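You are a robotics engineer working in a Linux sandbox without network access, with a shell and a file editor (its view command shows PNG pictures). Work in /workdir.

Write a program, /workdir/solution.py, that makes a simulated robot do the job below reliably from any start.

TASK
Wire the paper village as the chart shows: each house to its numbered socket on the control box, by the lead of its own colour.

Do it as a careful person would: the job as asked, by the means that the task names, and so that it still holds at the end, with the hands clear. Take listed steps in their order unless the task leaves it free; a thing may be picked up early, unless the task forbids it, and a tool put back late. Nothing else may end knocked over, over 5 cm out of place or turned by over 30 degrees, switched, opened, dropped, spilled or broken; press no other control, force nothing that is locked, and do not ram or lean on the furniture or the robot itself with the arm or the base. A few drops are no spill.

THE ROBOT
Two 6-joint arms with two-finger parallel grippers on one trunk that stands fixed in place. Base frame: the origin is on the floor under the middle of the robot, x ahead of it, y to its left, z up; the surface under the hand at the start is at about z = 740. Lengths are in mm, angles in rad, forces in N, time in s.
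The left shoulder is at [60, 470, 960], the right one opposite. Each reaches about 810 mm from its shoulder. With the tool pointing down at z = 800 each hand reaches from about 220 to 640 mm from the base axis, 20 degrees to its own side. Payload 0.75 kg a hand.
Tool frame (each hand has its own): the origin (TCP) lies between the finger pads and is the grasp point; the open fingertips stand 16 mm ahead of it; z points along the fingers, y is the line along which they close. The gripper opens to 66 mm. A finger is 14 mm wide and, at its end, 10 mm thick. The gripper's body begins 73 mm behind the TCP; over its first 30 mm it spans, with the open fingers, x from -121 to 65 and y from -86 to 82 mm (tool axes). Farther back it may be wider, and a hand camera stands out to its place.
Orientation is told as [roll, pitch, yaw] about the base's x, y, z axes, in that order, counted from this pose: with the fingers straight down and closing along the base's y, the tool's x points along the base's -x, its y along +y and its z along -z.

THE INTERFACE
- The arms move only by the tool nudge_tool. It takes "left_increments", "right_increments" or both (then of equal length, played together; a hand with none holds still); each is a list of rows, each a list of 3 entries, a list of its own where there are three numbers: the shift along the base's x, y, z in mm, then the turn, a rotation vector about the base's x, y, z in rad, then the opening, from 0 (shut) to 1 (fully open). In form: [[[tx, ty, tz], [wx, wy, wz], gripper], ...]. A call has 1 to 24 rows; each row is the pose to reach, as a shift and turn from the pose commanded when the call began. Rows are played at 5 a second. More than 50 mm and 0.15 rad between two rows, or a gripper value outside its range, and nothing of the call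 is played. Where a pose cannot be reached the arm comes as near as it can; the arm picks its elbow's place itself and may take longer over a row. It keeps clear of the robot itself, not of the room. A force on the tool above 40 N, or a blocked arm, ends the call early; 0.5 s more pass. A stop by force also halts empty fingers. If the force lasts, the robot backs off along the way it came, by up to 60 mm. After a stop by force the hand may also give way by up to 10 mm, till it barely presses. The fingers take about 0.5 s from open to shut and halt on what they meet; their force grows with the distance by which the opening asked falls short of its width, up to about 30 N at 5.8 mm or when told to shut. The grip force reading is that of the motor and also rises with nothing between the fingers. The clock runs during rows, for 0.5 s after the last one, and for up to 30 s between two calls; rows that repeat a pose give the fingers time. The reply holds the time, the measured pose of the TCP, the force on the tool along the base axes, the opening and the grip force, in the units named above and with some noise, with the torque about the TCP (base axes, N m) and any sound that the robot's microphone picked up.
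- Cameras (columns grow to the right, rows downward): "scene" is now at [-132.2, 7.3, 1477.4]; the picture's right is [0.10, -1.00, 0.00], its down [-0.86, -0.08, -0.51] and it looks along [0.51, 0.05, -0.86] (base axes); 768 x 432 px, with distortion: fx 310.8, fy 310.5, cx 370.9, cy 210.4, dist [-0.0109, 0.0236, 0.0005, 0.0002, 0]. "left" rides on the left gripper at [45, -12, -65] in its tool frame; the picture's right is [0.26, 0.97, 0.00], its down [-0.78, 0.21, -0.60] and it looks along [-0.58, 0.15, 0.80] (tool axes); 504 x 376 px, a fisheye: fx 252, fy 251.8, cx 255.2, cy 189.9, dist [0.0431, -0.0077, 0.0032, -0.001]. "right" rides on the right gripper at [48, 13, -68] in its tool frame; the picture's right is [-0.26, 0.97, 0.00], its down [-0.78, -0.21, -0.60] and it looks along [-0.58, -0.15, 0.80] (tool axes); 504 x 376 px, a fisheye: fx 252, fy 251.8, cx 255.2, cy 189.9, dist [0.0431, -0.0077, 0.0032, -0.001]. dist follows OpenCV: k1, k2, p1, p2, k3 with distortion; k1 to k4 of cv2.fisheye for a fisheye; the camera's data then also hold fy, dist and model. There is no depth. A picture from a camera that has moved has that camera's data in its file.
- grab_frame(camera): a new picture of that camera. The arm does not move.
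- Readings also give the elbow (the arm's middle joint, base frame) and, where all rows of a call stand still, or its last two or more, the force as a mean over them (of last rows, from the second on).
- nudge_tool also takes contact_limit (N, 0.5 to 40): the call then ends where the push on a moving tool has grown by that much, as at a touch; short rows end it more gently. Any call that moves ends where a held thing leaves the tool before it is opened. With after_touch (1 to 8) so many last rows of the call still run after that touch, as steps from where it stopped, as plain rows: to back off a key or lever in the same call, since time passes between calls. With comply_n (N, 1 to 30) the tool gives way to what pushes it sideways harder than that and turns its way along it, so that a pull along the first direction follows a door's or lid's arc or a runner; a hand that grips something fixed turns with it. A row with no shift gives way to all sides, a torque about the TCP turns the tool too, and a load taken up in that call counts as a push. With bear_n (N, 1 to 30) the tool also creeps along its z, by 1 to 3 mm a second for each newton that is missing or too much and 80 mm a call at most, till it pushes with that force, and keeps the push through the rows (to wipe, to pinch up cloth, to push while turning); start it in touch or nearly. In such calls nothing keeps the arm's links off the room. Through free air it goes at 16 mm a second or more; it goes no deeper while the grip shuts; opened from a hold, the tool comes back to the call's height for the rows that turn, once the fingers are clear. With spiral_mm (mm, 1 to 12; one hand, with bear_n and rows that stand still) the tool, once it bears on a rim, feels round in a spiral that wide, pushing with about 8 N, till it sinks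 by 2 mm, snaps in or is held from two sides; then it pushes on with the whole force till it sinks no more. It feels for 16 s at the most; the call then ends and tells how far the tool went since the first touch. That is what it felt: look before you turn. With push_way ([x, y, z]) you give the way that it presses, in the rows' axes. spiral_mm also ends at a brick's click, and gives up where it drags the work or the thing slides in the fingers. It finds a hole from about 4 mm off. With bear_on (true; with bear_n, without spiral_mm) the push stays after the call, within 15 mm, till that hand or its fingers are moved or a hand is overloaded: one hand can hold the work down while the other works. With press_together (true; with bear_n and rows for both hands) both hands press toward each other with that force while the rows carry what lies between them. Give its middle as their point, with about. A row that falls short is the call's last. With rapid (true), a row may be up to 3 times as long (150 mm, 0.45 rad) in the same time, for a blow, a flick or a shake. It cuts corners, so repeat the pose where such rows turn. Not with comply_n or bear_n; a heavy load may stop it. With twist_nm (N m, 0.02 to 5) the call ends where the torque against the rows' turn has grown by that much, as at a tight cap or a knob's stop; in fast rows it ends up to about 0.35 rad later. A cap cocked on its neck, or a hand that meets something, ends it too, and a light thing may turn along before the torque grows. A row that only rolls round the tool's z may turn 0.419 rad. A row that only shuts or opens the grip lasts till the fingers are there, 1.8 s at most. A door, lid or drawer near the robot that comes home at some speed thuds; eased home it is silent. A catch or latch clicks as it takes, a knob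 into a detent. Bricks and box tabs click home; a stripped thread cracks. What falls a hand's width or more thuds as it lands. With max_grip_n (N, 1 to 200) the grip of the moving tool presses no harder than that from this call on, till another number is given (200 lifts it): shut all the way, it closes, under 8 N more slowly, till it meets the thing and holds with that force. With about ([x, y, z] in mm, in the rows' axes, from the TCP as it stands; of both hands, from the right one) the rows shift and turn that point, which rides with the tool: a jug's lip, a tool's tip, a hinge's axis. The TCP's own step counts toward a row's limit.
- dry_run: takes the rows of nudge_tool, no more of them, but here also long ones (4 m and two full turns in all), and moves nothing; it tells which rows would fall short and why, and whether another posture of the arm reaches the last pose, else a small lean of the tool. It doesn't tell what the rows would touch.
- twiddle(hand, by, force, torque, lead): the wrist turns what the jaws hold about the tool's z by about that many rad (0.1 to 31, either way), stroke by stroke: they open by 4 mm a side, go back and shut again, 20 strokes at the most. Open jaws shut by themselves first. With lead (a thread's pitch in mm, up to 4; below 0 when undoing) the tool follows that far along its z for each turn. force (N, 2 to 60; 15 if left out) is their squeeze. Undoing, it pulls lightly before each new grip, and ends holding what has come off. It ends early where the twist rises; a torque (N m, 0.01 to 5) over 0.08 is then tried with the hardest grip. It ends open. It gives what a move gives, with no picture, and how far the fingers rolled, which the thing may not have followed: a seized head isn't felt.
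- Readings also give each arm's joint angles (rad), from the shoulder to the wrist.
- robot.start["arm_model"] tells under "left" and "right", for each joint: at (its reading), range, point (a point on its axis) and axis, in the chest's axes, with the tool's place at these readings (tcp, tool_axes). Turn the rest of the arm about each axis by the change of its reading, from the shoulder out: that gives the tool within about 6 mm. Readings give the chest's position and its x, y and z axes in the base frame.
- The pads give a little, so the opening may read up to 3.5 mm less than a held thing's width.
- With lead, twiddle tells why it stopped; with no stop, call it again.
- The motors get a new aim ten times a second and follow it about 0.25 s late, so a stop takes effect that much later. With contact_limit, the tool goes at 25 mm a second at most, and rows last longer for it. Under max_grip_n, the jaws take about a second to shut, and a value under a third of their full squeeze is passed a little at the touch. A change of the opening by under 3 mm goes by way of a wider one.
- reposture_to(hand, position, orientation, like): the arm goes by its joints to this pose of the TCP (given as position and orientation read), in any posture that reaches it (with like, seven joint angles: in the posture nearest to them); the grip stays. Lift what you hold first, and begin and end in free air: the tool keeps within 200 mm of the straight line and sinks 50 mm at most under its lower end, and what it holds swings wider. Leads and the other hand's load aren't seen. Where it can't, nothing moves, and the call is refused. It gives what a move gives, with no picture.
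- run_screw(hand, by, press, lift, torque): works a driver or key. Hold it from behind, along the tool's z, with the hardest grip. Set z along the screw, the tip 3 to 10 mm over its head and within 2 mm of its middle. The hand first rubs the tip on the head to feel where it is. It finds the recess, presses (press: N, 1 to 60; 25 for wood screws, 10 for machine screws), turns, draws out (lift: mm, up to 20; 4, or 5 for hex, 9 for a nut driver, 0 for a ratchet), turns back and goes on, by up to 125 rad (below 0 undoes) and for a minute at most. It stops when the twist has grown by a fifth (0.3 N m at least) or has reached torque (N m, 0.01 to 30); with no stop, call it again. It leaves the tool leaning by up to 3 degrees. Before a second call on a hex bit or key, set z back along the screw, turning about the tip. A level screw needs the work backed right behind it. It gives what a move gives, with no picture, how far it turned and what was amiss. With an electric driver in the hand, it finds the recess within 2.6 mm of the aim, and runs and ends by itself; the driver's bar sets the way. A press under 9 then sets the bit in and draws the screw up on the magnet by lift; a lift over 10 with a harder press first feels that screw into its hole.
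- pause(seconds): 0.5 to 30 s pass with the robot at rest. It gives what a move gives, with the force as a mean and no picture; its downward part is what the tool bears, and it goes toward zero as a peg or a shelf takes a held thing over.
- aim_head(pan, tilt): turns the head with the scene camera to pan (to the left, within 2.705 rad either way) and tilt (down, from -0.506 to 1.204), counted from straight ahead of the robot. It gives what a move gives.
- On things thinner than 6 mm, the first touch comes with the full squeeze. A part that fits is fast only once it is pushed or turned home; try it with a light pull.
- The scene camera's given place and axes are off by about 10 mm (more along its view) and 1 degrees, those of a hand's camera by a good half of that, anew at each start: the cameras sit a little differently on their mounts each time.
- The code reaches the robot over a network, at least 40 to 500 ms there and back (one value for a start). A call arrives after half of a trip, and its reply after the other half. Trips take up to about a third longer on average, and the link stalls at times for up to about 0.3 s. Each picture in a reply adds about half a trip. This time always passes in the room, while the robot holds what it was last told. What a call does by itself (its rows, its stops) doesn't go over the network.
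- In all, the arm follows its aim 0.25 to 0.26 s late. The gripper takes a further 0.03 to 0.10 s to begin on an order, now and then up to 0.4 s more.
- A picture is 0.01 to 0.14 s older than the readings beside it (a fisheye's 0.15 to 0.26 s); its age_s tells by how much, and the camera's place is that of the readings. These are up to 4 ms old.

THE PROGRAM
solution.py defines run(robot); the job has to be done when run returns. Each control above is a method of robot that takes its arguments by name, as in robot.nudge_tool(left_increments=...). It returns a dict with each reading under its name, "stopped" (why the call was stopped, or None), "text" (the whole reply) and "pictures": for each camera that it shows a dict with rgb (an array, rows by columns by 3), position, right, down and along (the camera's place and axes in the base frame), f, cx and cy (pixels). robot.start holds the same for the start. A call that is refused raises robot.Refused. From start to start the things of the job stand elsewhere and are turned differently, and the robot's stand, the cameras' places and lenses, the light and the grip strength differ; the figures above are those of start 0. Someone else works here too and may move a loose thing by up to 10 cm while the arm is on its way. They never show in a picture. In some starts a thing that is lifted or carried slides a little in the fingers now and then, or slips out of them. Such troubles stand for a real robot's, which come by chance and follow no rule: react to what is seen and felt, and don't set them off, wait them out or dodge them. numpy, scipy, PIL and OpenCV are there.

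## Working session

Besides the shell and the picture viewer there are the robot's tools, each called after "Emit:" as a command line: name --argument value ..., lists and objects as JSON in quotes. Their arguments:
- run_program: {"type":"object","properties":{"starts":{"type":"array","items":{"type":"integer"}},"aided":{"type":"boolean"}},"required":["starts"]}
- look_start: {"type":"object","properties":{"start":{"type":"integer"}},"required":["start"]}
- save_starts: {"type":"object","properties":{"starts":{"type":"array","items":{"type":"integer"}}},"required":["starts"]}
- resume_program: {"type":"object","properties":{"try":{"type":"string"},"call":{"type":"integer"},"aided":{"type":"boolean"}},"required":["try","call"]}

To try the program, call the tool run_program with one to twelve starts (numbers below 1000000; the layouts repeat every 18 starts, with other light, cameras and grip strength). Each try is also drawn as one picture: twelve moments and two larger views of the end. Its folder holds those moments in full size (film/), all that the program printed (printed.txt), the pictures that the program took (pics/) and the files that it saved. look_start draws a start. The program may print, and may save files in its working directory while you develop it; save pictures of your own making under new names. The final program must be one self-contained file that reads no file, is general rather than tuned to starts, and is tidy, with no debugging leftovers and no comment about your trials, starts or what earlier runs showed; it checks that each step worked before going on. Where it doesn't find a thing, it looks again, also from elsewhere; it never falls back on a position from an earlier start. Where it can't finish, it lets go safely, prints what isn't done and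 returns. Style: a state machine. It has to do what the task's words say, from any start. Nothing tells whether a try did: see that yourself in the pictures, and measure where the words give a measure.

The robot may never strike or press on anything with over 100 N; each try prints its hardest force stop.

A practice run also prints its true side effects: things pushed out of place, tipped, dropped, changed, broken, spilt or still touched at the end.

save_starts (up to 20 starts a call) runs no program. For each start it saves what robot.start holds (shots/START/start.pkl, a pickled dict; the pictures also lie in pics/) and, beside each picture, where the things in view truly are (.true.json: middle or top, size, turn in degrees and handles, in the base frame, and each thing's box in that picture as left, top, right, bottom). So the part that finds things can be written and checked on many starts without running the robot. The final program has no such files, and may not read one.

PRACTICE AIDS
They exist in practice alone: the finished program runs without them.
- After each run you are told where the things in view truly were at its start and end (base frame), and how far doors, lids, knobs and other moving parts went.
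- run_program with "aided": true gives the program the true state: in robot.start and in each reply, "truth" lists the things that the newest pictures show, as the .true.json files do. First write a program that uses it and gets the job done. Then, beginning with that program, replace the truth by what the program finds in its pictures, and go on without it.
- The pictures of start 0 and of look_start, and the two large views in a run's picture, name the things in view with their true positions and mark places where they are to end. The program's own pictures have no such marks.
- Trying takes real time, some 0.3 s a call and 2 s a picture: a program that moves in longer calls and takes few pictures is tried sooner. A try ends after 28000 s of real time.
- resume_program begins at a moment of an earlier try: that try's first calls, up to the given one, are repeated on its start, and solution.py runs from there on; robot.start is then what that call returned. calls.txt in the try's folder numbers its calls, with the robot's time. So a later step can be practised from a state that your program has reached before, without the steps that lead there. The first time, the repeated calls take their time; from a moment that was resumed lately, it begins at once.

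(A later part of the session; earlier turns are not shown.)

View /workdir/dev/v/h.png

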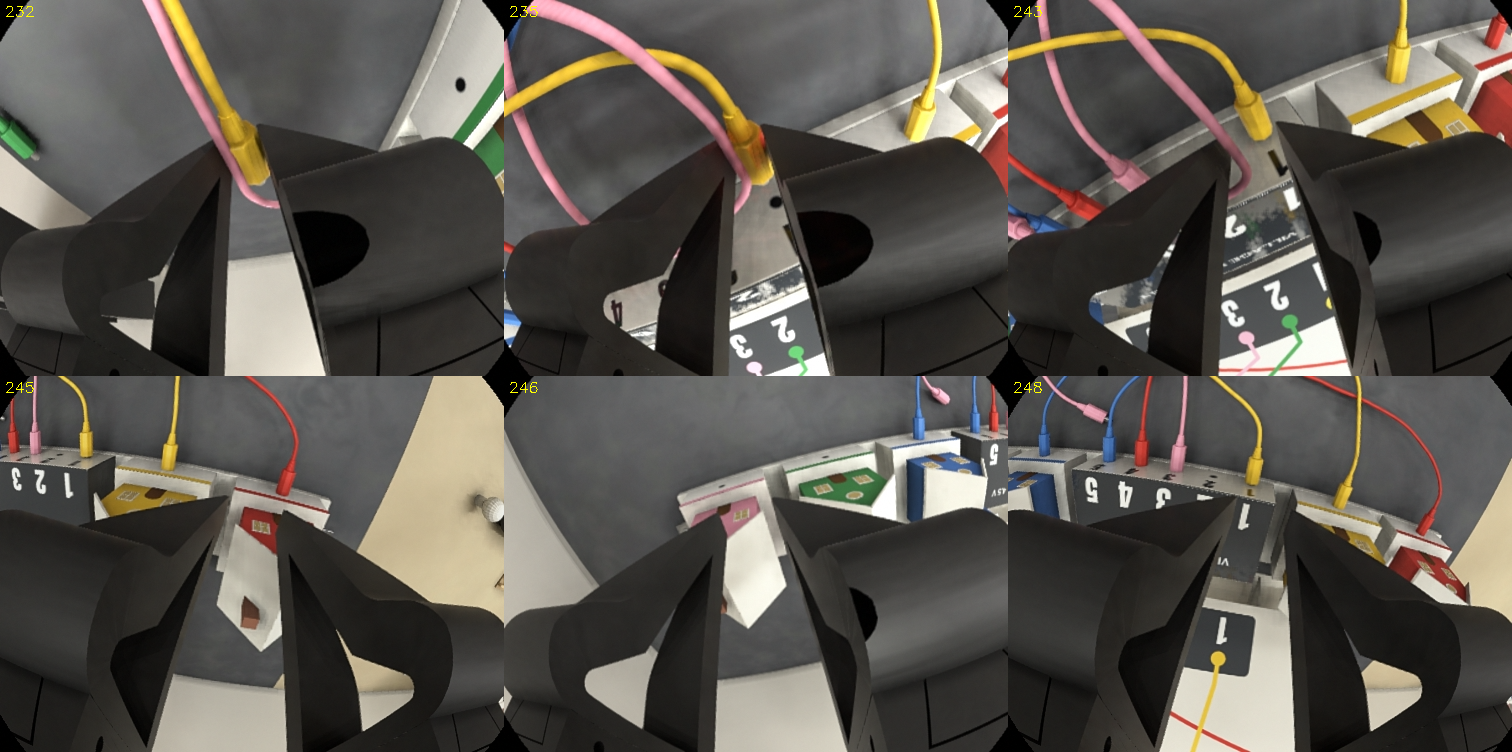

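```bash
cd /workdir/dev; ls; cat build.sh; wc -l parts/*.py; cat opts.py
```

```text
__pycache__
arms.pkl
ba0.py
ba1.pkl
ba1.py
brief.sh
build.sh
cm.pkl
col.pkl
ctl.py
exp.py
ff.pkl
fing0.py
fr.py
fr2.py
fr3.py
fr4.py
fr5.py
fr6.py
hand0.py
holes0.py
hook_close.py
hook_fault.py
id0.pkl
id0.py
id1.py
id2.py
id3.py
ins.pkl
kin0.py
kin1.py
lay.py
ld.py
lib.py
lint.py
mk_tab.py
opts.py
parts
parts_016
parts_018
parts_019
parts_021
parts_025
plug0.py
rec.py
rect0.py
sh1.py
sh2.py
show11.py
show9.py
solution_021.py
sub.py
t1.py
t10.py
t11.py
t12.py
t13.py
t14.py
t15.py
t16.py
t17.py
t18.py
t19.py
t2.py
t20.py
t21.py
t22.py
t23.py
t24.py
t25.py
t26.py
t27.py
t28.py
t29.py
t3.py
t30.py
t31.py
t32.py
t33.py
t34.py
t35.py
t36.py
t37.py
t38.py
t39.py
t4.py
t40.py
t41.py
t42.py
t43.py
t44.py
t45.py
t46.py
t47.py
t48.py
t5.py
t6.py
t7.py
t8.py
t9.py
tab.py
trace.py
tri0.py
v
#!/bin/sh
cd /workdir/dev; cat parts/p*.py > /workdir/solution.py
[ "$1" = final ] || cat trace.py >> /workdir/solution.py
python -m py_compile /workdir/solution.py
  142 parts/p1_base.py
  129 parts/p2_arm.py
  126 parts/p3_see.py
  103 parts/p4_cal.py
  281 parts/p5_plug.py
   46 parts/p6_chart.py
  213 parts/p7_room.py
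  511 parts/p8_job.py
 1551 total
TMAX=2400; NMAX=11; RESUME=None
STATES='find_village measure_arms read_chart look_over_table tug approach grasp carry insert push_home let_go lay_down recover inspect finish'
HOOK=None
```

```bash
cd /workdir/dev; cat parts/p1*.py parts/p2*.py parts/p3*.py
```

```text
"""Wire the paper village: each house to the socket that the chart shows, by the lead of its own colour.

The hand cameras find the row of holes, and the arms' errors are fitted to it. The chart and the houses' colours tell
which lead goes where. Then plug after plug is found on the table, picked up, measured in the fingers, pushed home
and looked at in its seat. Lengths are in mm, angles in rad and forces in N.
"""
import re
from collections import Counter
from functools import cached_property
from itertools import combinations, product

import cv2
import numpy as np
from scipy import ndimage
from scipy.optimize import least_squares, linear_sum_assignment
from scipy.sparse.csgraph import dijkstra
from scipy.spatial.distance import cdist
from scipy.spatial.transform import Rotation

SIDES = ("left", "right")
AHEAD, LEFT, UP = np.eye(3)
FINGERS_DOWN = np.diag([-1.0, 1.0, -1.0])
JOINTS = [0, 1, 3, 4, 5, 6]
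GRASP = np.array([0.0, 0.0, 11.0])


# ---------------------------------------------------------------- geometry

def unit(v):
    return v / np.linalg.norm(v, axis=-1, keepdims=True)


def turn(vector):
    return Rotation.from_rotvec(vector).as_matrix()


def turn_about(axis, angles):
    angles, cross = np.asarray(angles)[..., None, None], np.cross(np.eye(3), axis)
    return np.eye(3) + np.sin(angles) * cross + (1 - np.cos(angles)) * (cross @ cross)


def apply(matrix, vector):
    return (matrix @ vector[..., None])[..., 0]


def transposed(matrix):
    return np.swapaxes(matrix, -1, -2)


def wrap(angle):
    return (angle + np.pi) % (2 * np.pi) - np.pi


def angle_about(axis, a, b):
    return np.arctan2(np.cross(a, b) @ axis, (a * b).sum(-1) - (a @ axis) * (b @ axis))


def heading(yaw):
    return np.stack([np.cos(yaw), np.sin(yaw), np.zeros_like(yaw)], -1)


def frame_of(pose):
    """TCP and tool axes of a pose.

    A pose is [x, y, z, yaw, lean, roll]: the point between the fingertips that a plug's axis runs through, the
    heading of that axis, the lean of the fingers toward the pin, and their roll about the axis.
    """
    pose = np.asarray(pose, float)
    axes = turn_about(UP, pose[..., 3]) @ turn_about(AHEAD, pose[..., 5]) @ turn_about(LEFT, -pose[..., 4])
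    axes = axes @ FINGERS_DOWN
    return pose[..., :3] - axes @ GRASP, axes


def pose_of(tcp, axes):
    yaw, roll, pitch = Rotation.from_matrix(axes @ FINGERS_DOWN).as_euler("ZXY")
    return np.r_[tcp + axes @ GRASP, yaw, -pitch, roll]


def shifted(pose, shift):
    return pose + np.r_[shift, 0.0, 0.0, 0.0]


class Chain:
    """Kinematics of one arm, for one posture or for many at once."""

    def __init__(self, model, chest):
        self.at = np.array(model["at"])[JOINTS]
        self.range = np.array(model["range"])[JOINTS]
        self.points = np.array(model["point"])[JOINTS] + chest
        self.axes = unit(np.array(model["axis"])[JOINTS])
        self.tcp = np.array(model["tcp"]) + chest
        self.tool = Rotation.from_matrix(np.array(model["tool_axes"]).T).as_matrix()

    def forward(self, joints):
        rotation, shift = np.eye(3), np.zeros(3)
        for j, (point, axis) in enumerate(zip(self.points, self.axes)):
            step = turn_about(axis, joints[..., j] - self.at[j])
            shift = shift + apply(rotation, point - step @ point)
            rotation = rotation @ step
        return rotation @ self.tcp + shift, rotation @ self.tool

    def inverse(self, tcp, tool):
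        """Joint angles with the elbow up and the wrist unflipped, and the reach left over in mm."""
        axis = self.axes
        shoulder, elbow, wrist = self.points[[1, 2, 4]]
        upper, fore = elbow - shoulder, wrist - elbow
        whole = tool @ self.tool.T
        goal = tcp + whole @ (wrist - self.tcp) - shoulder
        span, a, b = np.linalg.norm(goal, axis=-1), np.linalg.norm(upper), np.linalg.norm(fore)
        bend = angle_about(axis[2], upper, fore)
        d0 = angle_about(axis[0], upper + fore, goal)
        d2 = np.sign(bend) * np.arccos(np.clip((span**2 - a * a - b * b) / (2 * a * b), -1, 1)) - bend
        d1 = angle_about(axis[1], upper + turn_about(axis[2], d2) @ fore, apply(turn_about(axis[0], -d0), goal))
        rest = transposed(turn_about(axis[0], d0) @ turn_about(axis[1], d1) @ turn_about(axis[2], d2)) @ whole
        kink = angle_about(axis[4], axis[3], axis[5])
        d4 = np.sign(kink) * np.arccos(np.clip(rest @ axis[5] @ axis[3], -1, 1)) - kink
        d3 = angle_about(axis[3], turn_about(axis[4], d4) @ axis[5], rest @ axis[5])
        rest = transposed(turn_about(axis[3], d3) @ turn_about(axis[4], d4)) @ rest
        d5 = angle_about(axis[5], axis[4], rest @ axis[4])
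        return wrap(self.at + np.stack([d0, d1, d2, d3, d4, d5], -1)), a + b - span


class Lens:
    """A fisheye camera's mapping between rays and pixels."""

    def __init__(self, picture):
        self.focal = np.array([picture["f"], picture["fy"]])
        self.centre = np.array([picture["cx"], picture["cy"]])
        self.series = np.r_[picture["dist"][3::-1], 1.0]

    def pixels(self, rays):
        radius = np.hypot(rays[..., 0], rays[..., 1]) + 1e-9
        angle = np.arctan2(radius, rays[..., 2])
        scale = angle * np.polyval(self.series, np.minimum(angle, 1.3) ** 2) / radius
        return rays[..., :2] * scale[..., None] * self.focal + self.centre

    def rays(self, pixels):
        plane = (np.asarray(pixels, float) - self.centre) / self.focal
        angle = radius = np.linalg.norm(plane, axis=-1, keepdims=True) + 1e-9
        for _ in range(6):
            angle = radius / np.polyval(self.series, angle**2)
        return np.concatenate([plane / radius * np.sin(angle), np.cos(angle)], -1)


# ---------------------------------------------------------------- the arms

JOINT_PLAY = np.array([4.8, 12.5, 7.0, 2.0, 2.5, 4.5]) / 1000
JOINT_STIFFNESS = np.array([65.0, 300.0, 230.0, 55.0, 110.0, 15.0]) * 1000
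SAG = 9.0
FULL_OPENING = 66.0


def picture_frame(picture):
    axes = np.array([picture["right"], picture["down"], picture["along"]], float).T
    return np.array(picture["position"], float), Rotation.from_matrix(axes).as_matrix()


def route(poses, step):
    """Poses along straight lines through the given ones, a row apart."""
    path = []
    for a, b in zip(poses, poses[1:]):
        count = int(np.ceil(max(np.linalg.norm((b - a)[:3]) / step, np.abs(b - a)[3:].sum() / 0.11, 1)))
        path.extend(np.linspace(a, b, count + 1)[1:])


class Arm:
    """One arm: its readings, and the corrections that lead from them to the true hand and camera."""

    def __init__(self, side, start):
        self.side = side
        self.sign = 1.0 if side == "left" else -1.0
        self.chain = Chain(start["arm_model"][side], np.array(start["chest position"]))
        self.lens = Lens(start["pictures"][side])
        self.errors = np.zeros(12)
        self.fingers = None
        self.sightings = []
        self.white = np.ones(3)
        self.lag = np.zeros(6)
        self.windup = np.zeros(6)
        self.opening = FULL_OPENING
        self.read(start)
        tcp, tool = self.chain.forward(self.joints)
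        place, axes = picture_frame(start["pictures"][side])
        self.mount_place, self.mount_axes = (place - tcp) @ tool, tool.T @ axes
        self.aim = self.pose()
        self.bearing = np.zeros(3)

    def forget_corrections(self):
        self.errors = np.zeros(12)
        self.white = np.ones(3)
        self.aim = self.pose()

    def read(self, reply):
        tool = Rotation.from_euler("xyz", reply[self.side + "_orientation"]).as_matrix() @ FINGERS_DOWN
        self.joints = self.chain.inverse(np.array(reply[self.side + "_position"]), tool)[0]
        self.width = reply[self.side + "_gripper_width"]
        self.load = reply[self.side + "_wrist_force"][2]

    def joints_of_picture(self, picture):
        place, axes = picture_frame(picture)
        tool = axes @ self.mount_axes.T
        return self.chain.inverse(place - tool @ self.mount_place, tool)[0]

    def mount(self, errors):
        """The camera's place and axes in the tool frame. Errors are six joint offsets, a shift and a turn."""
        return self.mount_place + errors[6:9], turn(errors[9:12]) @ self.mount_axes

    def camera(self, joints, errors):
        tcp, tool = self.chain.forward(joints + errors[:6])
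        place, axes = self.mount(errors)
        return tcp + tool @ place, tool @ axes

    def unwound(self, pose):
        """The pose with the heading that lies within the travel of the last joint."""
        joints = self.solve(pose)[0]
        near = self.sign * (joints[5] - joints[0])
        return np.r_[pose[:3], near + wrap(pose[3] - near), pose[4:]]

    def frame(self):
        return self.chain.forward(self.joints + self.errors[:6])

    def pose(self):
        return self.unwound(pose_of(*self.frame()))

    def solve(self, poses):
        """Joint readings for true poses, and the reach left over."""
        joints, spare = self.chain.inverse(*frame_of(poses))
        return joints - self.errors[:6], spare

    def reaches(self, poses):
        joints, spare = self.solve(poses)
        within = (joints > self.chain.range[:, 0] + 0.06) & (joints < self.chain.range[:, 1] - 0.06)
        return within.all(-1) & (joints[..., 4] > 0.25) & (spare > 12)

    def origin(self):
        """The pose from which the next motion counts.

        It is the true one, less the part of the miss that is mere tremor, and the aim along the way that it bears.
        """
        pose = self.pose()
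        miss = (self.aim - pose)[:3]
        tremor = np.clip(0.35 * miss, -1.5, 1.5)
        return shifted(pose, tremor + (miss - tremor) @ self.bearing * self.bearing)

    def note_stop(self):
        """A stop makes the measured pose the commanded one, from which the arm would sag."""
        self.lag = self.solve(shifted(self.pose(), -SAG * UP))[0] - self.joints
        self.windup = np.zeros(6)
        self.aim = self.pose()

    def within_a_row(self, start, goal):
        """The joint angles as near to the goal as one row may lead from the start."""
        tcp, tool = self.chain.forward(np.array([start, goal]))
        turned = Rotation.from_matrix(tool[1] @ tool[0].T).magnitude()
        return start + (goal - start) / max(1, np.linalg.norm(tcp[1] - tcp[0]) / 48, turned / 0.145)

    def rows(self, path, bearing, forces):
        """Rows along the path. Each joint is led by its play, and by its give under the force along the bearing."""
        before = self.solve(self.origin())[0]
        commands = [before + self.lag + self.windup]
        for joints, force in zip(self.solve(path)[0], np.broadcast_to(forces, len(path))):
            levers = (self.chain.forward(joints + 1e-4 * np.eye(6))[0] - self.chain.forward(joints)[0]) / 1e-4
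            self.windup = levers @ bearing * force / JOINT_STIFFNESS
            self.lag = np.clip(self.lag + 6 * (joints - before), -JOINT_PLAY, JOINT_PLAY)
            commands.append(self.within_a_row(commands[-1], joints + self.lag + self.windup))
            before = joints
        self.aim, self.bearing = path[-1], bearing
        tcp, tool = self.chain.forward(np.array(commands))
        turns = Rotation.from_matrix(tool[1:] @ tool[0].T).as_rotvec()
        return [[(p - tcp[0]).tolist(), w.tolist(), self.opening / FULL_OPENING] for p, w in zip(tcp[1:], turns)]


# ---------------------------------------------------------------- the village, as built
# Its frame has its origin on the table under the middle socket, x into the front and y to the left.

HOLE_Y = np.array([270.0, 160.0, 72.0, 36.0, 0.0, -36.0, -72.0, -160.0, -270.0, -380.0])
MIDDLE_Y = HOLE_Y[[0, -1]].mean()
HOLE_Z = 34.0
HOLES = np.column_stack([np.zeros(10), HOLE_Y, np.full(10, HOLE_Z)])
HOUSES = [0, 1, 7, 8, 9]
SOCKETS = [2, 3, 4, 5, 6]
TABLE_Z = 740.0
TABLE_DEPTH = 272.0


def from_village(village, points):
    return village[:3] + points @ turn(village[3] * UP).T


def to_village(village, points):
    return (points - village[:3]) @ turn(village[3] * UP)


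# ---------------------------------------------------------------- pictures

class View:
    """A picture of a hand camera, placed by the arm's present corrections."""

    def __init__(self, arm, picture):
        self.arm = arm
        self.rgb = np.asarray(picture["rgb"], np.float32)
        self.joints = arm.joints_of_picture(picture)
        self.holes = {}
        self.update()

    @cached_property
    def spots(self):
        return dark_spots(self.rgb)

    @cached_property
    def tints(self):
        unclipped = np.clip((250 - self.rgb.max(2, keepdims=True)) / 30, 0, 1)
        return tints_of(self.rgb / self.arm.white**unclipped)

    def update(self):
        self.place, self.axes = self.arm.camera(self.joints, self.arm.errors)

    def note_holes(self):
        self.arm.sightings += [(self.joints, hole, pixel) for hole, pixel in self.holes.items()]

    def pixels(self, points):
        return self.arm.lens.pixels((points - self.place) @ self.axes)

    def shows(self, point):
        middle = np.array(self.rgb.shape[1::-1]) / 2
        offset = self.pixels(point) - middle
        return abs(offset[1]) < middle[1] - 10 and np.linalg.norm(offset) < middle[0] - 20

    def rays(self, pixels):
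        return self.arm.lens.rays(pixels) @ self.axes.T

    def on_plane(self, pixels, point, normal):
        rays = self.rays(pixels)
        return self.place + rays * ((point - self.place) @ normal / (rays @ normal))[..., None]


def disc(radius):
    return cv2.getStructuringElement(cv2.MORPH_ELLIPSE, (2 * radius + 1, 2 * radius + 1))


def dark_spots(rgb):
    """Column, row and long diameter of the round dark spots on a light, grey ground."""
    grey = rgb.mean(2)
    ground = cv2.morphologyEx(grey, cv2.MORPH_CLOSE, disc(12))
    darkness = 1 - grey / (ground + 1)
    labels, _ = ndimage.label((darkness > 0.4) & (ground > 70))
    spots = []
    for number, box in enumerate(ndimage.find_objects(labels), 1):
        top, left = box[0].start - 3, box[1].start - 3
        if min(top, left) < 0 or max(box[0].stop - top, box[1].stop - left) > 30:
            continue
        box = np.s_[top:box[0].stop + 3, left:box[1].stop + 3]
        inside = (labels[box] == number).astype(np.uint8)
        rows, columns = np.nonzero(inside)
        if len(rows) < 4:
            continue
        small, large = np.sqrt(np.linalg.eigvalsh(np.cov(columns, rows, bias=True)) + 1 / 12)
        rim = cv2.dilate(inside, disc(2)) > cv2.dilate(inside, disc(1))
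        around = np.median(rgb[box][rim], axis=0)
        if (large < 2.6 * small and len(rows) > 0.88 * 4 * np.pi * small * large
                and around.min() > 0.6 * around.max() and np.percentile(darkness[box][rim], 85) < 0.36):
            weight = np.clip(darkness[box] - 0.2, 0, 0.35) * cv2.dilate(inside, disc(1))
            row, column = ndimage.center_of_mass(weight)
            spots.append((left + column, top + row, 4 * large))
    return np.array(spots).reshape(-1, 3)


def match_row_of_holes(view):
    """Find the row of holes by its spacing alone. Returns {hole: pixel}, empty unless the match is sure."""
    rays = view.rays(view.spots[:, :2])
    spots = view.spots[rays[:, 2] < -0.15]
    rays = rays[rays[:, 2] < -0.15]
    points = view.on_plane(spots[:, :2], (TABLE_Z + HOLE_Z) * UP, UP)
    lines = set()
    for i, j in combinations(range(len(spots)), 2):
        along = points[j] - points[i]
        members = np.flatnonzero(np.abs(rays @ unit(np.cross(rays[i], rays[j]))) < 0.006)
        if abs(along[0]) < 0.7 * abs(along[1]) and 6 <= len(members) <= 14:
            lines.add(tuple(members[np.argsort(-points[members, 1])]))
    triples = np.array(list(combinations(range(10), 3)))
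    best, best_score = {}, 5.0
    for line in map(np.array, lines):
        seen = (points[line] - points[line].mean(0)) @ unit(points[line[0]] - points[line[-1]])
        for three in map(list, combinations(range(len(line)), 3)):
            model = HOLE_Y[triples]
            system = np.stack([model, np.ones_like(model), -model * seen[three]], -1)
            a, b, c = np.linalg.solve(system, np.broadcast_to(seen[three], model.shape)[..., None]).transpose(1, 0, 2)
            scale = (a - b * c) / (1 + c * HOLE_Y) ** 2
            gaps = np.abs(((a * HOLE_Y + b) / (1 + c * HOLE_Y))[..., None] - seen)
            fits = np.clip(1 - (gaps.min(2) / 5) ** 2, 0, 1) * (scale > 0.6) * (scale < 1.7)
            scores = fits.sum(1) - 500 * np.abs(c[:, 0])
            k = scores.argmax()
            if scores[k] > best_score:
                best_score = scores[k]
                best = {hole: spots[line[gaps[k, hole].argmin()], :2] for hole in np.flatnonzero(fits[k])}
    return best
```

```bash
cd /workdir/dev; cat parts/p4*.py parts/p5*.py parts/p6*.py
```

```text
# ---------------------------------------------------------------- calibration

ERROR_SPREAD = np.array([0.01, 0.008, 0.01, 0.03, 0.025, 0.04, 6.0, 4.0, 8.0, 0.007, 0.007, 0.007])
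FINGER_EDGES = np.array([[[-19.5, 38.6, -31.0], [-3.0, 34.0, 14.0]],
                         [[0.3, 33.7, 17.0], [5.3, 33.7, 17.0]],
                         [[8.1, 37.6, 14.0], [15.0, 51.3, -19.0]]])


def sample(image, pixels):
    return ndimage.map_coordinates(image, [pixels[..., 1], pixels[..., 0]], order=1, mode="nearest")


def grid(*axes):
    return np.stack(np.meshgrid(*axes, indexing="ij"), -1).reshape(-1, len(axes))


def find_fingers(arm, views):
    """The outline of the open fingers: its points in the tool frame, their pixels and the outline's normals."""
    grey = np.max([view.rgb.mean(2) for view in views if view.arm is arm], axis=0)
    edges = np.concatenate([FINGER_EDGES, FINGER_EDGES[:, ::-1] * [1, -1, 1]])
    points = np.linspace(edges[:, 0], edges[:, 1], 8, axis=1)

    def pixels(shift):
        return arm.lens.pixels((points - arm.mount_place - shift) @ arm.mount_axes)

    normals = unit(np.gradient(pixels(0), axis=1))[..., ::-1] * [1, -1]
    shifts = grid(*[np.arange(-28.0, 29.0, 2.0)] * 3)
    tried = pixels(shifts[:, None, None])
    coarse = np.log(ndimage.gaussian_filter(grey, 2) + 10)
    contrast = np.minimum(sample(coarse, tried + 4 * normals) - sample(coarse, tried - 4 * normals), 1.0)
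    near = tried[contrast.mean((1, 2)).argmax()] + np.linspace(-6, 6, 61)[:, None, None, None] * normals
    fine = ndimage.gaussian_filter(grey, 0.7)
    inner, outer = sample(fine, near - normals), sample(fine, near + normals)
    best = ((outer - inner) / (outer + inner + 100) / (inner + 20)).argmax(0)
    found = np.take_along_axis(near, best[None, ..., None], 0)[0]
    return points.reshape(-1, 3), found.reshape(-1, 2), normals.reshape(-1, 2)


def match_holes(view, village, gate):
    """Pair the dark spots with the holes that are expected within gate pixels of them."""
    holes = from_village(village, HOLES)
    expected = view.pixels(holes)
    size = 7 * view.arm.lens.focal[0] / np.linalg.norm(holes - view.place, axis=1)
    offsets = view.spots[:, :2] - expected[:, None]
    alike = (np.abs(np.log(view.spots[:, 2] / size[:, None])) < 0.4) & (np.linalg.norm(offsets, axis=2) < gate)
    best, best_score = {}, 0.0
    for shift in offsets[alike]:
        gaps = np.where(alike, np.linalg.norm(offsets - shift, axis=2), np.inf)
        fits = np.clip(1 - gaps.min(1) / (4 + 0.4 * gate), 0, 1)
        score = fits.sum() - np.linalg.norm(shift) / gate
        if score > best_score:
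            best_score = score
            best = {hole: view.spots[gaps[hole].argmin(), :2] for hole in np.flatnonzero(fits)}
    return best


def adjust(arms, village):
    """Fit the village's place and the arms' errors to the holes and the fingers seen. Returns the village.

    The errors change with the posture, so each arm's newest picture counts the most.
    """
    sightings = [[np.array(column) for column in zip(*arm.sightings)] for arm in arms]

    def misfit(values):
        parts = []
        for arm, errors, seen in zip(arms, values[3:].reshape(-1, 12), sightings):
            points, pixels, normals = arm.fingers
            place, axes = arm.mount(errors)
            parts.append(((arm.lens.pixels((points - place) @ axes) - pixels) * normals).sum(1) / 0.6)
            parts.append(errors / ERROR_SPREAD)
            if seen:
                joints, holes, pixels = seen
                place, axes = arm.camera(joints, errors)
                rays = apply(transposed(axes), from_village(np.insert(values[:3], 2, TABLE_Z), HOLES[holes]) - place)
                spread = np.where((joints == joints[-1]).all(1, keepdims=True), 0.15, 0.4)
                parts.append(((arm.lens.pixels(rays) - pixels) / spread).ravel())
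        return np.concatenate(parts)

    values = np.concatenate([village[[0, 1, 3]]] + [arm.errors for arm in arms])
    scale = np.concatenate([[5, 5, 0.02]] + [ERROR_SPREAD] * len(arms))
    values = least_squares(misfit, values, loss="soft_l1", f_scale=2.0, x_scale=scale, ftol=1e-4).x
    for arm, errors in zip(arms, values[3:].reshape(-1, 12)):
        arm.errors = errors
    return np.insert(values[:3], 2, TABLE_Z)


def calibrate(arms, views, village):
    """Match the holes in these pictures ever more tightly, and fit everything to them. Returns the village."""
    for arm in arms:
        arm.fingers = find_fingers(arm, views)
    for gate in (None, 40, 20, 8):
        for arm in arms:
            arm.sightings = []
        for view in views:
            if gate:
                view.holes = match_holes(view, village, gate)
            view.note_holes()
        village = adjust(arms, village)
        for view in views:
            view.update()
    return village


# ---------------------------------------------------------------- colours and plugs

# hue and its tolerance in degrees, the chroma that counts in full, and the range of saturation
COLOURS = {"red": (3, 16, 100, 0.3, 1.2), "yellow": (49, 20, 110, 0.3, 1.2), "green": (130, 35, 55, 0.1, 1.2),
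           "blue": (217, 25, 90, 0.2, 1.2), "pink": (-27, 24, 45, 0.0, 0.55)}
PLUG_RADIUS = 6.0
PLUG_HALF = 12.0
PIN = 10.0
BEHIND_CENTRE = 3.0
LEAD_LENGTH = 490.0
LYING_Z = TABLE_Z + 6.5


def tints_of(rgb):
    """For each lead's colour, how fully each pixel has it."""
    hue, saturation, value = cv2.split(cv2.cvtColor(np.float32(rgb), cv2.COLOR_RGB2HSV))
    tints = {}
    for name, (middle, tolerance, full, low, high) in COLOURS.items():
        weight = np.exp(-(((hue - middle + 180) % 360 - 180) / tolerance) ** 4)
        weight *= np.clip(np.minimum(saturation - low, high - saturation) / 0.12, 0, 1)
        tints[name] = np.tanh(1.3 * weight * saturation * value / full)
    return tints


def glare_of(rgb):
    """The tints of the light colours where strong light washes them out. They hold on the dark table alone."""
    red, green, blue = cv2.split(rgb)
    return {"pink": np.clip(np.min([red - 225, green - 165, blue - green + 18], axis=0) / 15, 0, 1),
            "yellow": np.clip(np.min([red - 205, green - 190, green - blue - 25], axis=0) / 20, 0, 1)}


def white_of(views, village):
    """The colour that the white plinths have in these pictures."""
    around = grid([0], [-9, 9], [-6, 0, 6])
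    seen = [[np.median(sample(channel, view.pixels(from_village(village, HOLES[hole] + around))))
             for channel in cv2.split(view.rgb)] for view in views for hole in view.holes]
    white = np.median(unit(np.array(seen)), axis=0)
    return white / white.mean()


def climb(score, start, step):
    """The values near the start that give the highest score, and that score."""
    values, step = np.array(start, float), np.array(step, float)
    moves = grid(*[[0, -1, 1]] * len(values))
    for _ in range(5):
        for _ in range(8):
            scores = score(values + moves * step)
            values = values + moves[scores.argmax()] * step
            if scores.argmax() == 0:
                break
        step = step / 2
    return values, scores.max()


def plug_likeness(view, tint, centres, axes):
    """How well the picture shows a plug of this tint at each centre, with its pin along the axis: 1 at best."""
    centres, axes = centres[:, None], axes[:, None]
    sight = unit(view.place - centres)
    facing = (sight * axes).sum(-1, keepdims=True)
    across = unit(np.cross(axes, sight))
    toward, ahead = np.cross(across, axes), np.cross(sight, across)
    points, normals = [], []
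    for side in (-across, across):
        along = np.linspace(-9, 9, 5)[:, None]
        points.append(along * axes + PLUG_RADIUS * side)
        normals.append(np.repeat(side, len(along), axis=1))
    for end, angles in ((1, [30, 50, 70, 90, 110, 130, 150]), (-1, [25, 42, 138, 155])):
        cos, sin = np.cos(np.radians(angles))[:, None], np.sin(np.radians(angles))[:, None]
        points.append(end * PLUG_HALF * axes + PLUG_RADIUS * (cos * across - end * np.sign(facing) * sin * toward))
        normals.append(unit(np.abs(facing) * cos * across + end * sin * ahead))
    points, normals = centres + np.concatenate(points, 1), np.concatenate(normals, 1)

    def at(places):
        return sample(tint, view.pixels(places))

    edges = [at(points - width * normals) - at(points + width * normals) for width in (0.6, 1.5, 3.5)]
    tail = at(centres - np.array([[16], [20], [24]]) * axes)
    return 0.85 * np.mean(edges, axis=(0, 2)) + 0.15 * tail.mean(1)


class Plug:
    """A loose plug, taken to lie on the table until a second sighting tells its height."""

    def __init__(self, view, colour, tint, near):
        def score(values):
            centres = np.column_stack([values[:, :2], np.full(len(values), LYING_Z)])
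            return plug_likeness(view, tint, centres, heading(values[:, 2]))

        guesses = grid(near[0] + np.arange(-8, 9, 4), near[1] + np.arange(-8, 9, 4), np.arange(16) * np.pi / 8)
        values, self.likeness = climb(score, guesses[score(guesses).argmax()], [2, 2, 0.2])
        self.colour = colour
        self.centre = np.r_[values[:2], LYING_Z]
        self.yaw = wrap(values[2])
        self.distance = np.linalg.norm(view.place - self.centre)
        self.sight = unit(view.place - self.centre)

    def off_sight(self, points):
        """The distance of these points from the line along which the plug was seen."""
        return np.linalg.norm(np.cross(points - self.centre, self.sight), axis=-1)

    def meet(self, other):
        """Raise the plug to where the lines of both sightings meet, if they do. Returns whether they do."""
        heights = np.arange(36.0)
        points = self.centre + np.outer(heights + LYING_Z - self.centre[2], self.sight / self.sight[2])
        misses = other.off_sight(points)
        best = (misses + 0.15 * heights).argmin()
        if misses[best] < 5 and heights[best] > 4:
            self.centre = points[best]
        return misses[best] < 5


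def along_sight(eye, points, z):
    """Where the lines from the eye through these points have the height z."""
    return eye + (points - eye) * ((z - eye[2]) / (points[..., 2] - eye[2]))[..., None]


def plain_stretches(points):
    """Of the points of a lead's outline on the table, the middles and headings of the plain stretches of cable."""
    found = []
    for point in points[::6]:
        near = points[np.linalg.norm(points - point, axis=1) < 13, :2]
        if len(near) > 11:
            spread, ways = np.linalg.eigh(np.cov(near.T))
            if spread[0] < 6 and spread[1] > 35:
                found.append([*near.mean(0), LYING_Z, np.arctan2(ways[1, 1], ways[0, 1])])
    found = np.reshape(found, (-1, 4))
    return found[:, :3], found[:, 3]


def lengths_along(points, ends):
    """The length of cable from each end to each of its points. Gaps between the points count for more."""
    nodes = np.vstack([ends, points])
    steps = cdist(nodes, nodes) + 0.01
    return dijkstra(steps * np.clip(steps / 25, 1, 3.5), indices=range(len(ends)))[:, len(ends):]


class Table:
    """The strip of table before the village as some pictures show it: the leads on it and their loose plugs."""

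    CELL = 1.5
    CORNER = np.array([-TABLE_DEPTH - 18, -620.0, LYING_Z - TABLE_Z])
    SHAPE = (191, 672)
    HEIGHTS = np.arange(-4.0, 70.0, 2.0)

    def __init__(self, village, seated, colours):
        self.village, self.colours = village, colours
        self.seats = from_village(village, np.vstack([HOLES[sorted(seated)] - [back, 0, 0] for back in (12, 26)]))
        cells = self.CORNER + self.CELL * grid(*map(np.arange, self.SHAPE), [0]).reshape(*self.SHAPE, 3)
        self.places = from_village(village, cells)
        self.dark = (cells[..., 0] > 16 - TABLE_DEPTH) & (cells[..., 1] > -590) & (cells[..., 1] < 355)
        self.leads = {colour: {} for colour in COLOURS}
        self.sightings = []

    def cells_of(self, points):
        return (to_village(self.village, points) - self.CORNER)[..., :2] / self.CELL

    def add(self, view):
        pixels = view.pixels(self.places).astype(np.float32)
        glare = glare_of(view.rgb)
        for colour in COLOURS:
            tint = np.maximum(view.tints[colour], glare.get(colour, 0))
            tinted = [cv2.remap(image, pixels, None, cv2.INTER_LINEAR) > 0.45 for image in (tint, view.tints[colour])]
            lead = self.leads[colour][view] = np.where(self.dark, *tinted)
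            thickness = cv2.distanceTransform(lead.astype(np.uint8), cv2.DIST_L2, 0) * self.CELL
            thickness[ndimage.maximum_filter(thickness, 17) > 2 * PLUG_RADIUS] = 0
            for _ in range(5 if colour in self.colours else 0):
                cell = np.unravel_index(thickness.argmax(), self.SHAPE)
                if thickness[cell] < 4.4:
                    break
                thickness[np.linalg.norm(self.places - self.places[cell], axis=-1) < 16] = 0
                plug = Plug(view, colour, tint, self.places[cell])
                if (plug.likeness > 0.45 and (self.cells_of(plug.centre) < self.SHAPE).all()
                        and view.shows(plug.centre) and (plug.off_sight(self.seats) > 11).all()):
                    self.sightings.append(plug)

    def plugs(self, colour):
        """The loose plugs of this colour, each by its best sighting, the surest first."""
        plugs = []
        for plug in sorted(self.sightings, key=lambda plug: plug.distance / 2000 - plug.likeness):
            if plug.colour == colour and not any(np.linalg.norm(other.centre - plug.centre) < 20 or other.meet(plug)
                                                 for other in plugs):
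                plugs.append(plug)
        return plugs

    def distance_to(self, lead, points):
        distances = np.minimum(cv2.distanceTransform((~lead).astype(np.uint8), cv2.DIST_L2, 3), 100)
        return sample(distances, self.cells_of(points)[..., ::-1]) * self.CELL

    def room_at(self, colour, points):
        """The distance from these points to the nearest lead of another colour."""
        others = [lead for name in COLOURS if name != colour for lead in self.leads[name].values()]
        return self.distance_to(np.any(others, axis=0), points)

    def cable(self, colour, views=None):
        """Points along this lead's cable, its heading at each, and the doubt left in each.

        A point is taken to lie on the table unless the other pictures clearly agree on a greater height.
        The red lead's blurred edge looks pink and is left out.
        """
        leads, found = self.leads[colour], []
        for view in views or leads:
            fringe = ndimage.binary_dilation(self.leads["red"][view], iterations=2) & (colour == "pink")
            flat, yaws = plain_stretches(self.places[leads[view] & ~fringe])
            points = along_sight(view.place, flat[:, None], LYING_Z + self.HEIGHTS)
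            misses = [self.distance_to(lead, along_sight(other.place, points, LYING_Z))
                      for other, lead in leads.items() if other is not view]
            agreement = np.clip(1 - np.array(misses) / 6, 0, 1).sum(0)
            best = np.arange(len(points)), (agreement - np.abs(self.HEIGHTS) / 100 - (self.HEIGHTS > 8)).argmax(1)
            found.append(np.column_stack([points[best], yaws, np.maximum(1.5 - agreement[best], 0)]))
        found = np.vstack(found)
        found[found[:, 2] <= LYING_Z + 8, 2] = LYING_Z
        found = found[found[:, 4].argsort()]
        found = found[np.unique(found[:, :3] // 6, axis=0, return_index=True)[1]]
        return found[:, :3], found[:, 3], found[:, 4]

    def far_end(self, colour, known):
        """Where to suspect an unseen plug: under where its cable runs off the table, else far from the known ends."""
        points = self.cable(colour)[0]
        if not len(points):
            return []
        depths = -to_village(self.village, points)[:, 0]
        if depths.max() > TABLE_DEPTH - 12:
            return [points[depths.argmax()] - 55 * UP]
        return [points[lengths_along(points, known if len(known) else points[:1]).min(0).argmax()]]


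class Hold:
    """How a plug lies in the fingers: its centre in the tool frame and the fingers' lean toward its pin."""

    def __init__(self, lean):
        self.lean = lean
        self.offsets, self.likeness = np.array([BEHIND_CENTRE, 0.0, 0.0, 0.0]), 0.0
        self.centre = self.place(self.offsets)[0]

    def place(self, offsets):
        """The plug's centre and axis if it lies so far along, aside and up, and is tilted by so much."""
        along, aside, up, tilt = offsets.T[..., None]
        axes = np.cos(self.lean + tilt) * [-1, 0, 0] + np.sin(self.lean + tilt) * UP
        return GRASP + along * axes + aside * LEFT + up * np.cross(axes, LEFT), axes

    def measure(self, view, colour):
        tcp, tool = view.arm.chain.forward(view.joints + view.arm.errors[:6])

        def score(offsets):
            centres, axes = self.place(offsets)
            likeness = plug_likeness(view, view.tints[colour], tcp + centres @ tool.T, axes @ tool.T)
            oddness = (((offsets[:, :3] - [3, 0, -2]) / [10, 1, 2.5]) ** 2).sum(1)
            return likeness - 0.005 * oddness - 0.01 * np.log1p((offsets[:, 3] / 0.05) ** 2)

        guesses = grid(np.arange(-14, 17, 2), [0], [-6, -3, 0, 3, 6], np.radians(np.arange(-32, 33, 8)))
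        self.offsets, self.likeness = climb(score, guesses[score(guesses).argmax()], [1, 0.5, 1, 0.06])
        self.centre = self.place(self.offsets)[0]
        self.lean += self.offsets[3]

    def is_sound(self):
        along, _, up, _ = self.offsets
        return self.likeness > 0.35 and -4.5 < along < 11 and up > -6


def slip_at(view, village, hole):
    """By how many mm the village's foot under this hole shows farther ahead than it is expected; 0 where hidden."""
    slips = np.arange(-6.0, 6.1, 0.25)
    foot = from_village(village, grid(slips, HOLE_Y[hole] + np.arange(-40, 41, 4), [0]))
    light = np.log(sample(view.rgb.min(2), view.pixels(foot)) + 20).reshape(len(slips), -1)
    rises = np.median(light[6:] - light[:-6], axis=1)
    return slips[3 + rises.argmax()] if rises.max() > 0.15 else 0.0


def gap_of(views, village, hole, colour):
    """By how many mm a plug of this colour stands out from its seat in the hole; None if none shows there."""
    gaps = np.arange(-4.0, PIN, 0.25)
    votes = np.zeros(len(gaps))
    for view in views:
        if view.shows(from_village(village, HOLES[hole] - [PLUG_HALF, 0, 0])):
            tried = HOLES[hole] + grid(slip_at(view, village, hole) - PLUG_HALF - gaps, [-1, 0, 1], [0])
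            likeness = plug_likeness(view, view.tints[colour], from_village(village, tried),
                                     heading(np.full(len(tried), village[3])))
            votes += np.maximum(likeness.reshape(len(gaps), -1).max(1) - 0.38, 0)
    return gaps[votes.argmax()] if votes.any() else None


# ---------------------------------------------------------------- what goes where

def house_colours(views, village):
    """The colour of each house from left to right, or None where one doesn't show clearly."""
    front = np.vstack([grid([0], np.linspace(-35, 35, 8), [16]), grid([15], np.linspace(-30, 30, 8), [30])])
    scores = np.zeros((len(HOUSES), len(COLOURS)))
    for view in views:
        for row, hole in enumerate(HOUSES):
            if hole in view.holes:
                pixels = view.pixels(from_village(village, HOLES[hole] + front))
                scores[row] += [sample(tint, pixels).mean() for tint in view.tints.values()]
    rows, columns = linear_sum_assignment(scores, maximize=True)
    if scores[rows, columns].min() < 0.25 or (scores.argmax(1) != columns).any():
        return None
    return [list(COLOURS)[column] for column in columns]


def chart_colours(view, village):
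    """The colours of the chart's lines where they end on its dark strip, over 1 to 5, or None where hidden."""
    grey = view.rgb.max(2)
    ring = np.linspace(0, 2 * np.pi, 16, endpoint=False)
    ring = np.column_stack([np.cos(ring), np.sin(ring)])
    behind = from_village(village, np.array([250.0, 0.0, 0.0]))
    dots = []
    for colour, tint in view.tints.items():
        radius = cv2.distanceTransform((tint > 0.45).astype(np.uint8), cv2.DIST_L2, 0)
        labels, count = ndimage.label((radius == cv2.dilate(radius, disc(5))) & (radius > 2.1) & (radius < 8))
        found = []
        for row, column in ndimage.center_of_mass(radius, labels, range(1, count + 1)):
            pixel = np.array([column, row])
            around = pixel + (sample(radius, pixel[None]) + 3) * ring
            place = view.on_plane(pixel, behind, heading(village[3]))
            plain = sample(tint, around) < 0.3
            dark = plain & (sample(grey, around) < 0.6 * np.percentile(sample(grey, pixel + 14 * ring), 90))
            if place[2] > TABLE_Z + 50 and plain.mean() > 0.7 and dark.mean() > 0.3:
                found.append((-dark.mean(), place[1], place[2], colour))
        dots.append([dot[1:] for dot in sorted(found)[:4]])
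    for row in product(*dots):
        row = sorted(row, reverse=True)
        steps = np.diff([dot[:2] for dot in row], axis=0)
        across, down = np.abs(steps.mean(0))
        if 25 < across < 80 and down < 0.3 * across and np.abs(steps - steps.mean(0)).max() < 0.2 * across:
            return [dot[2] for dot in row]
    return None
```

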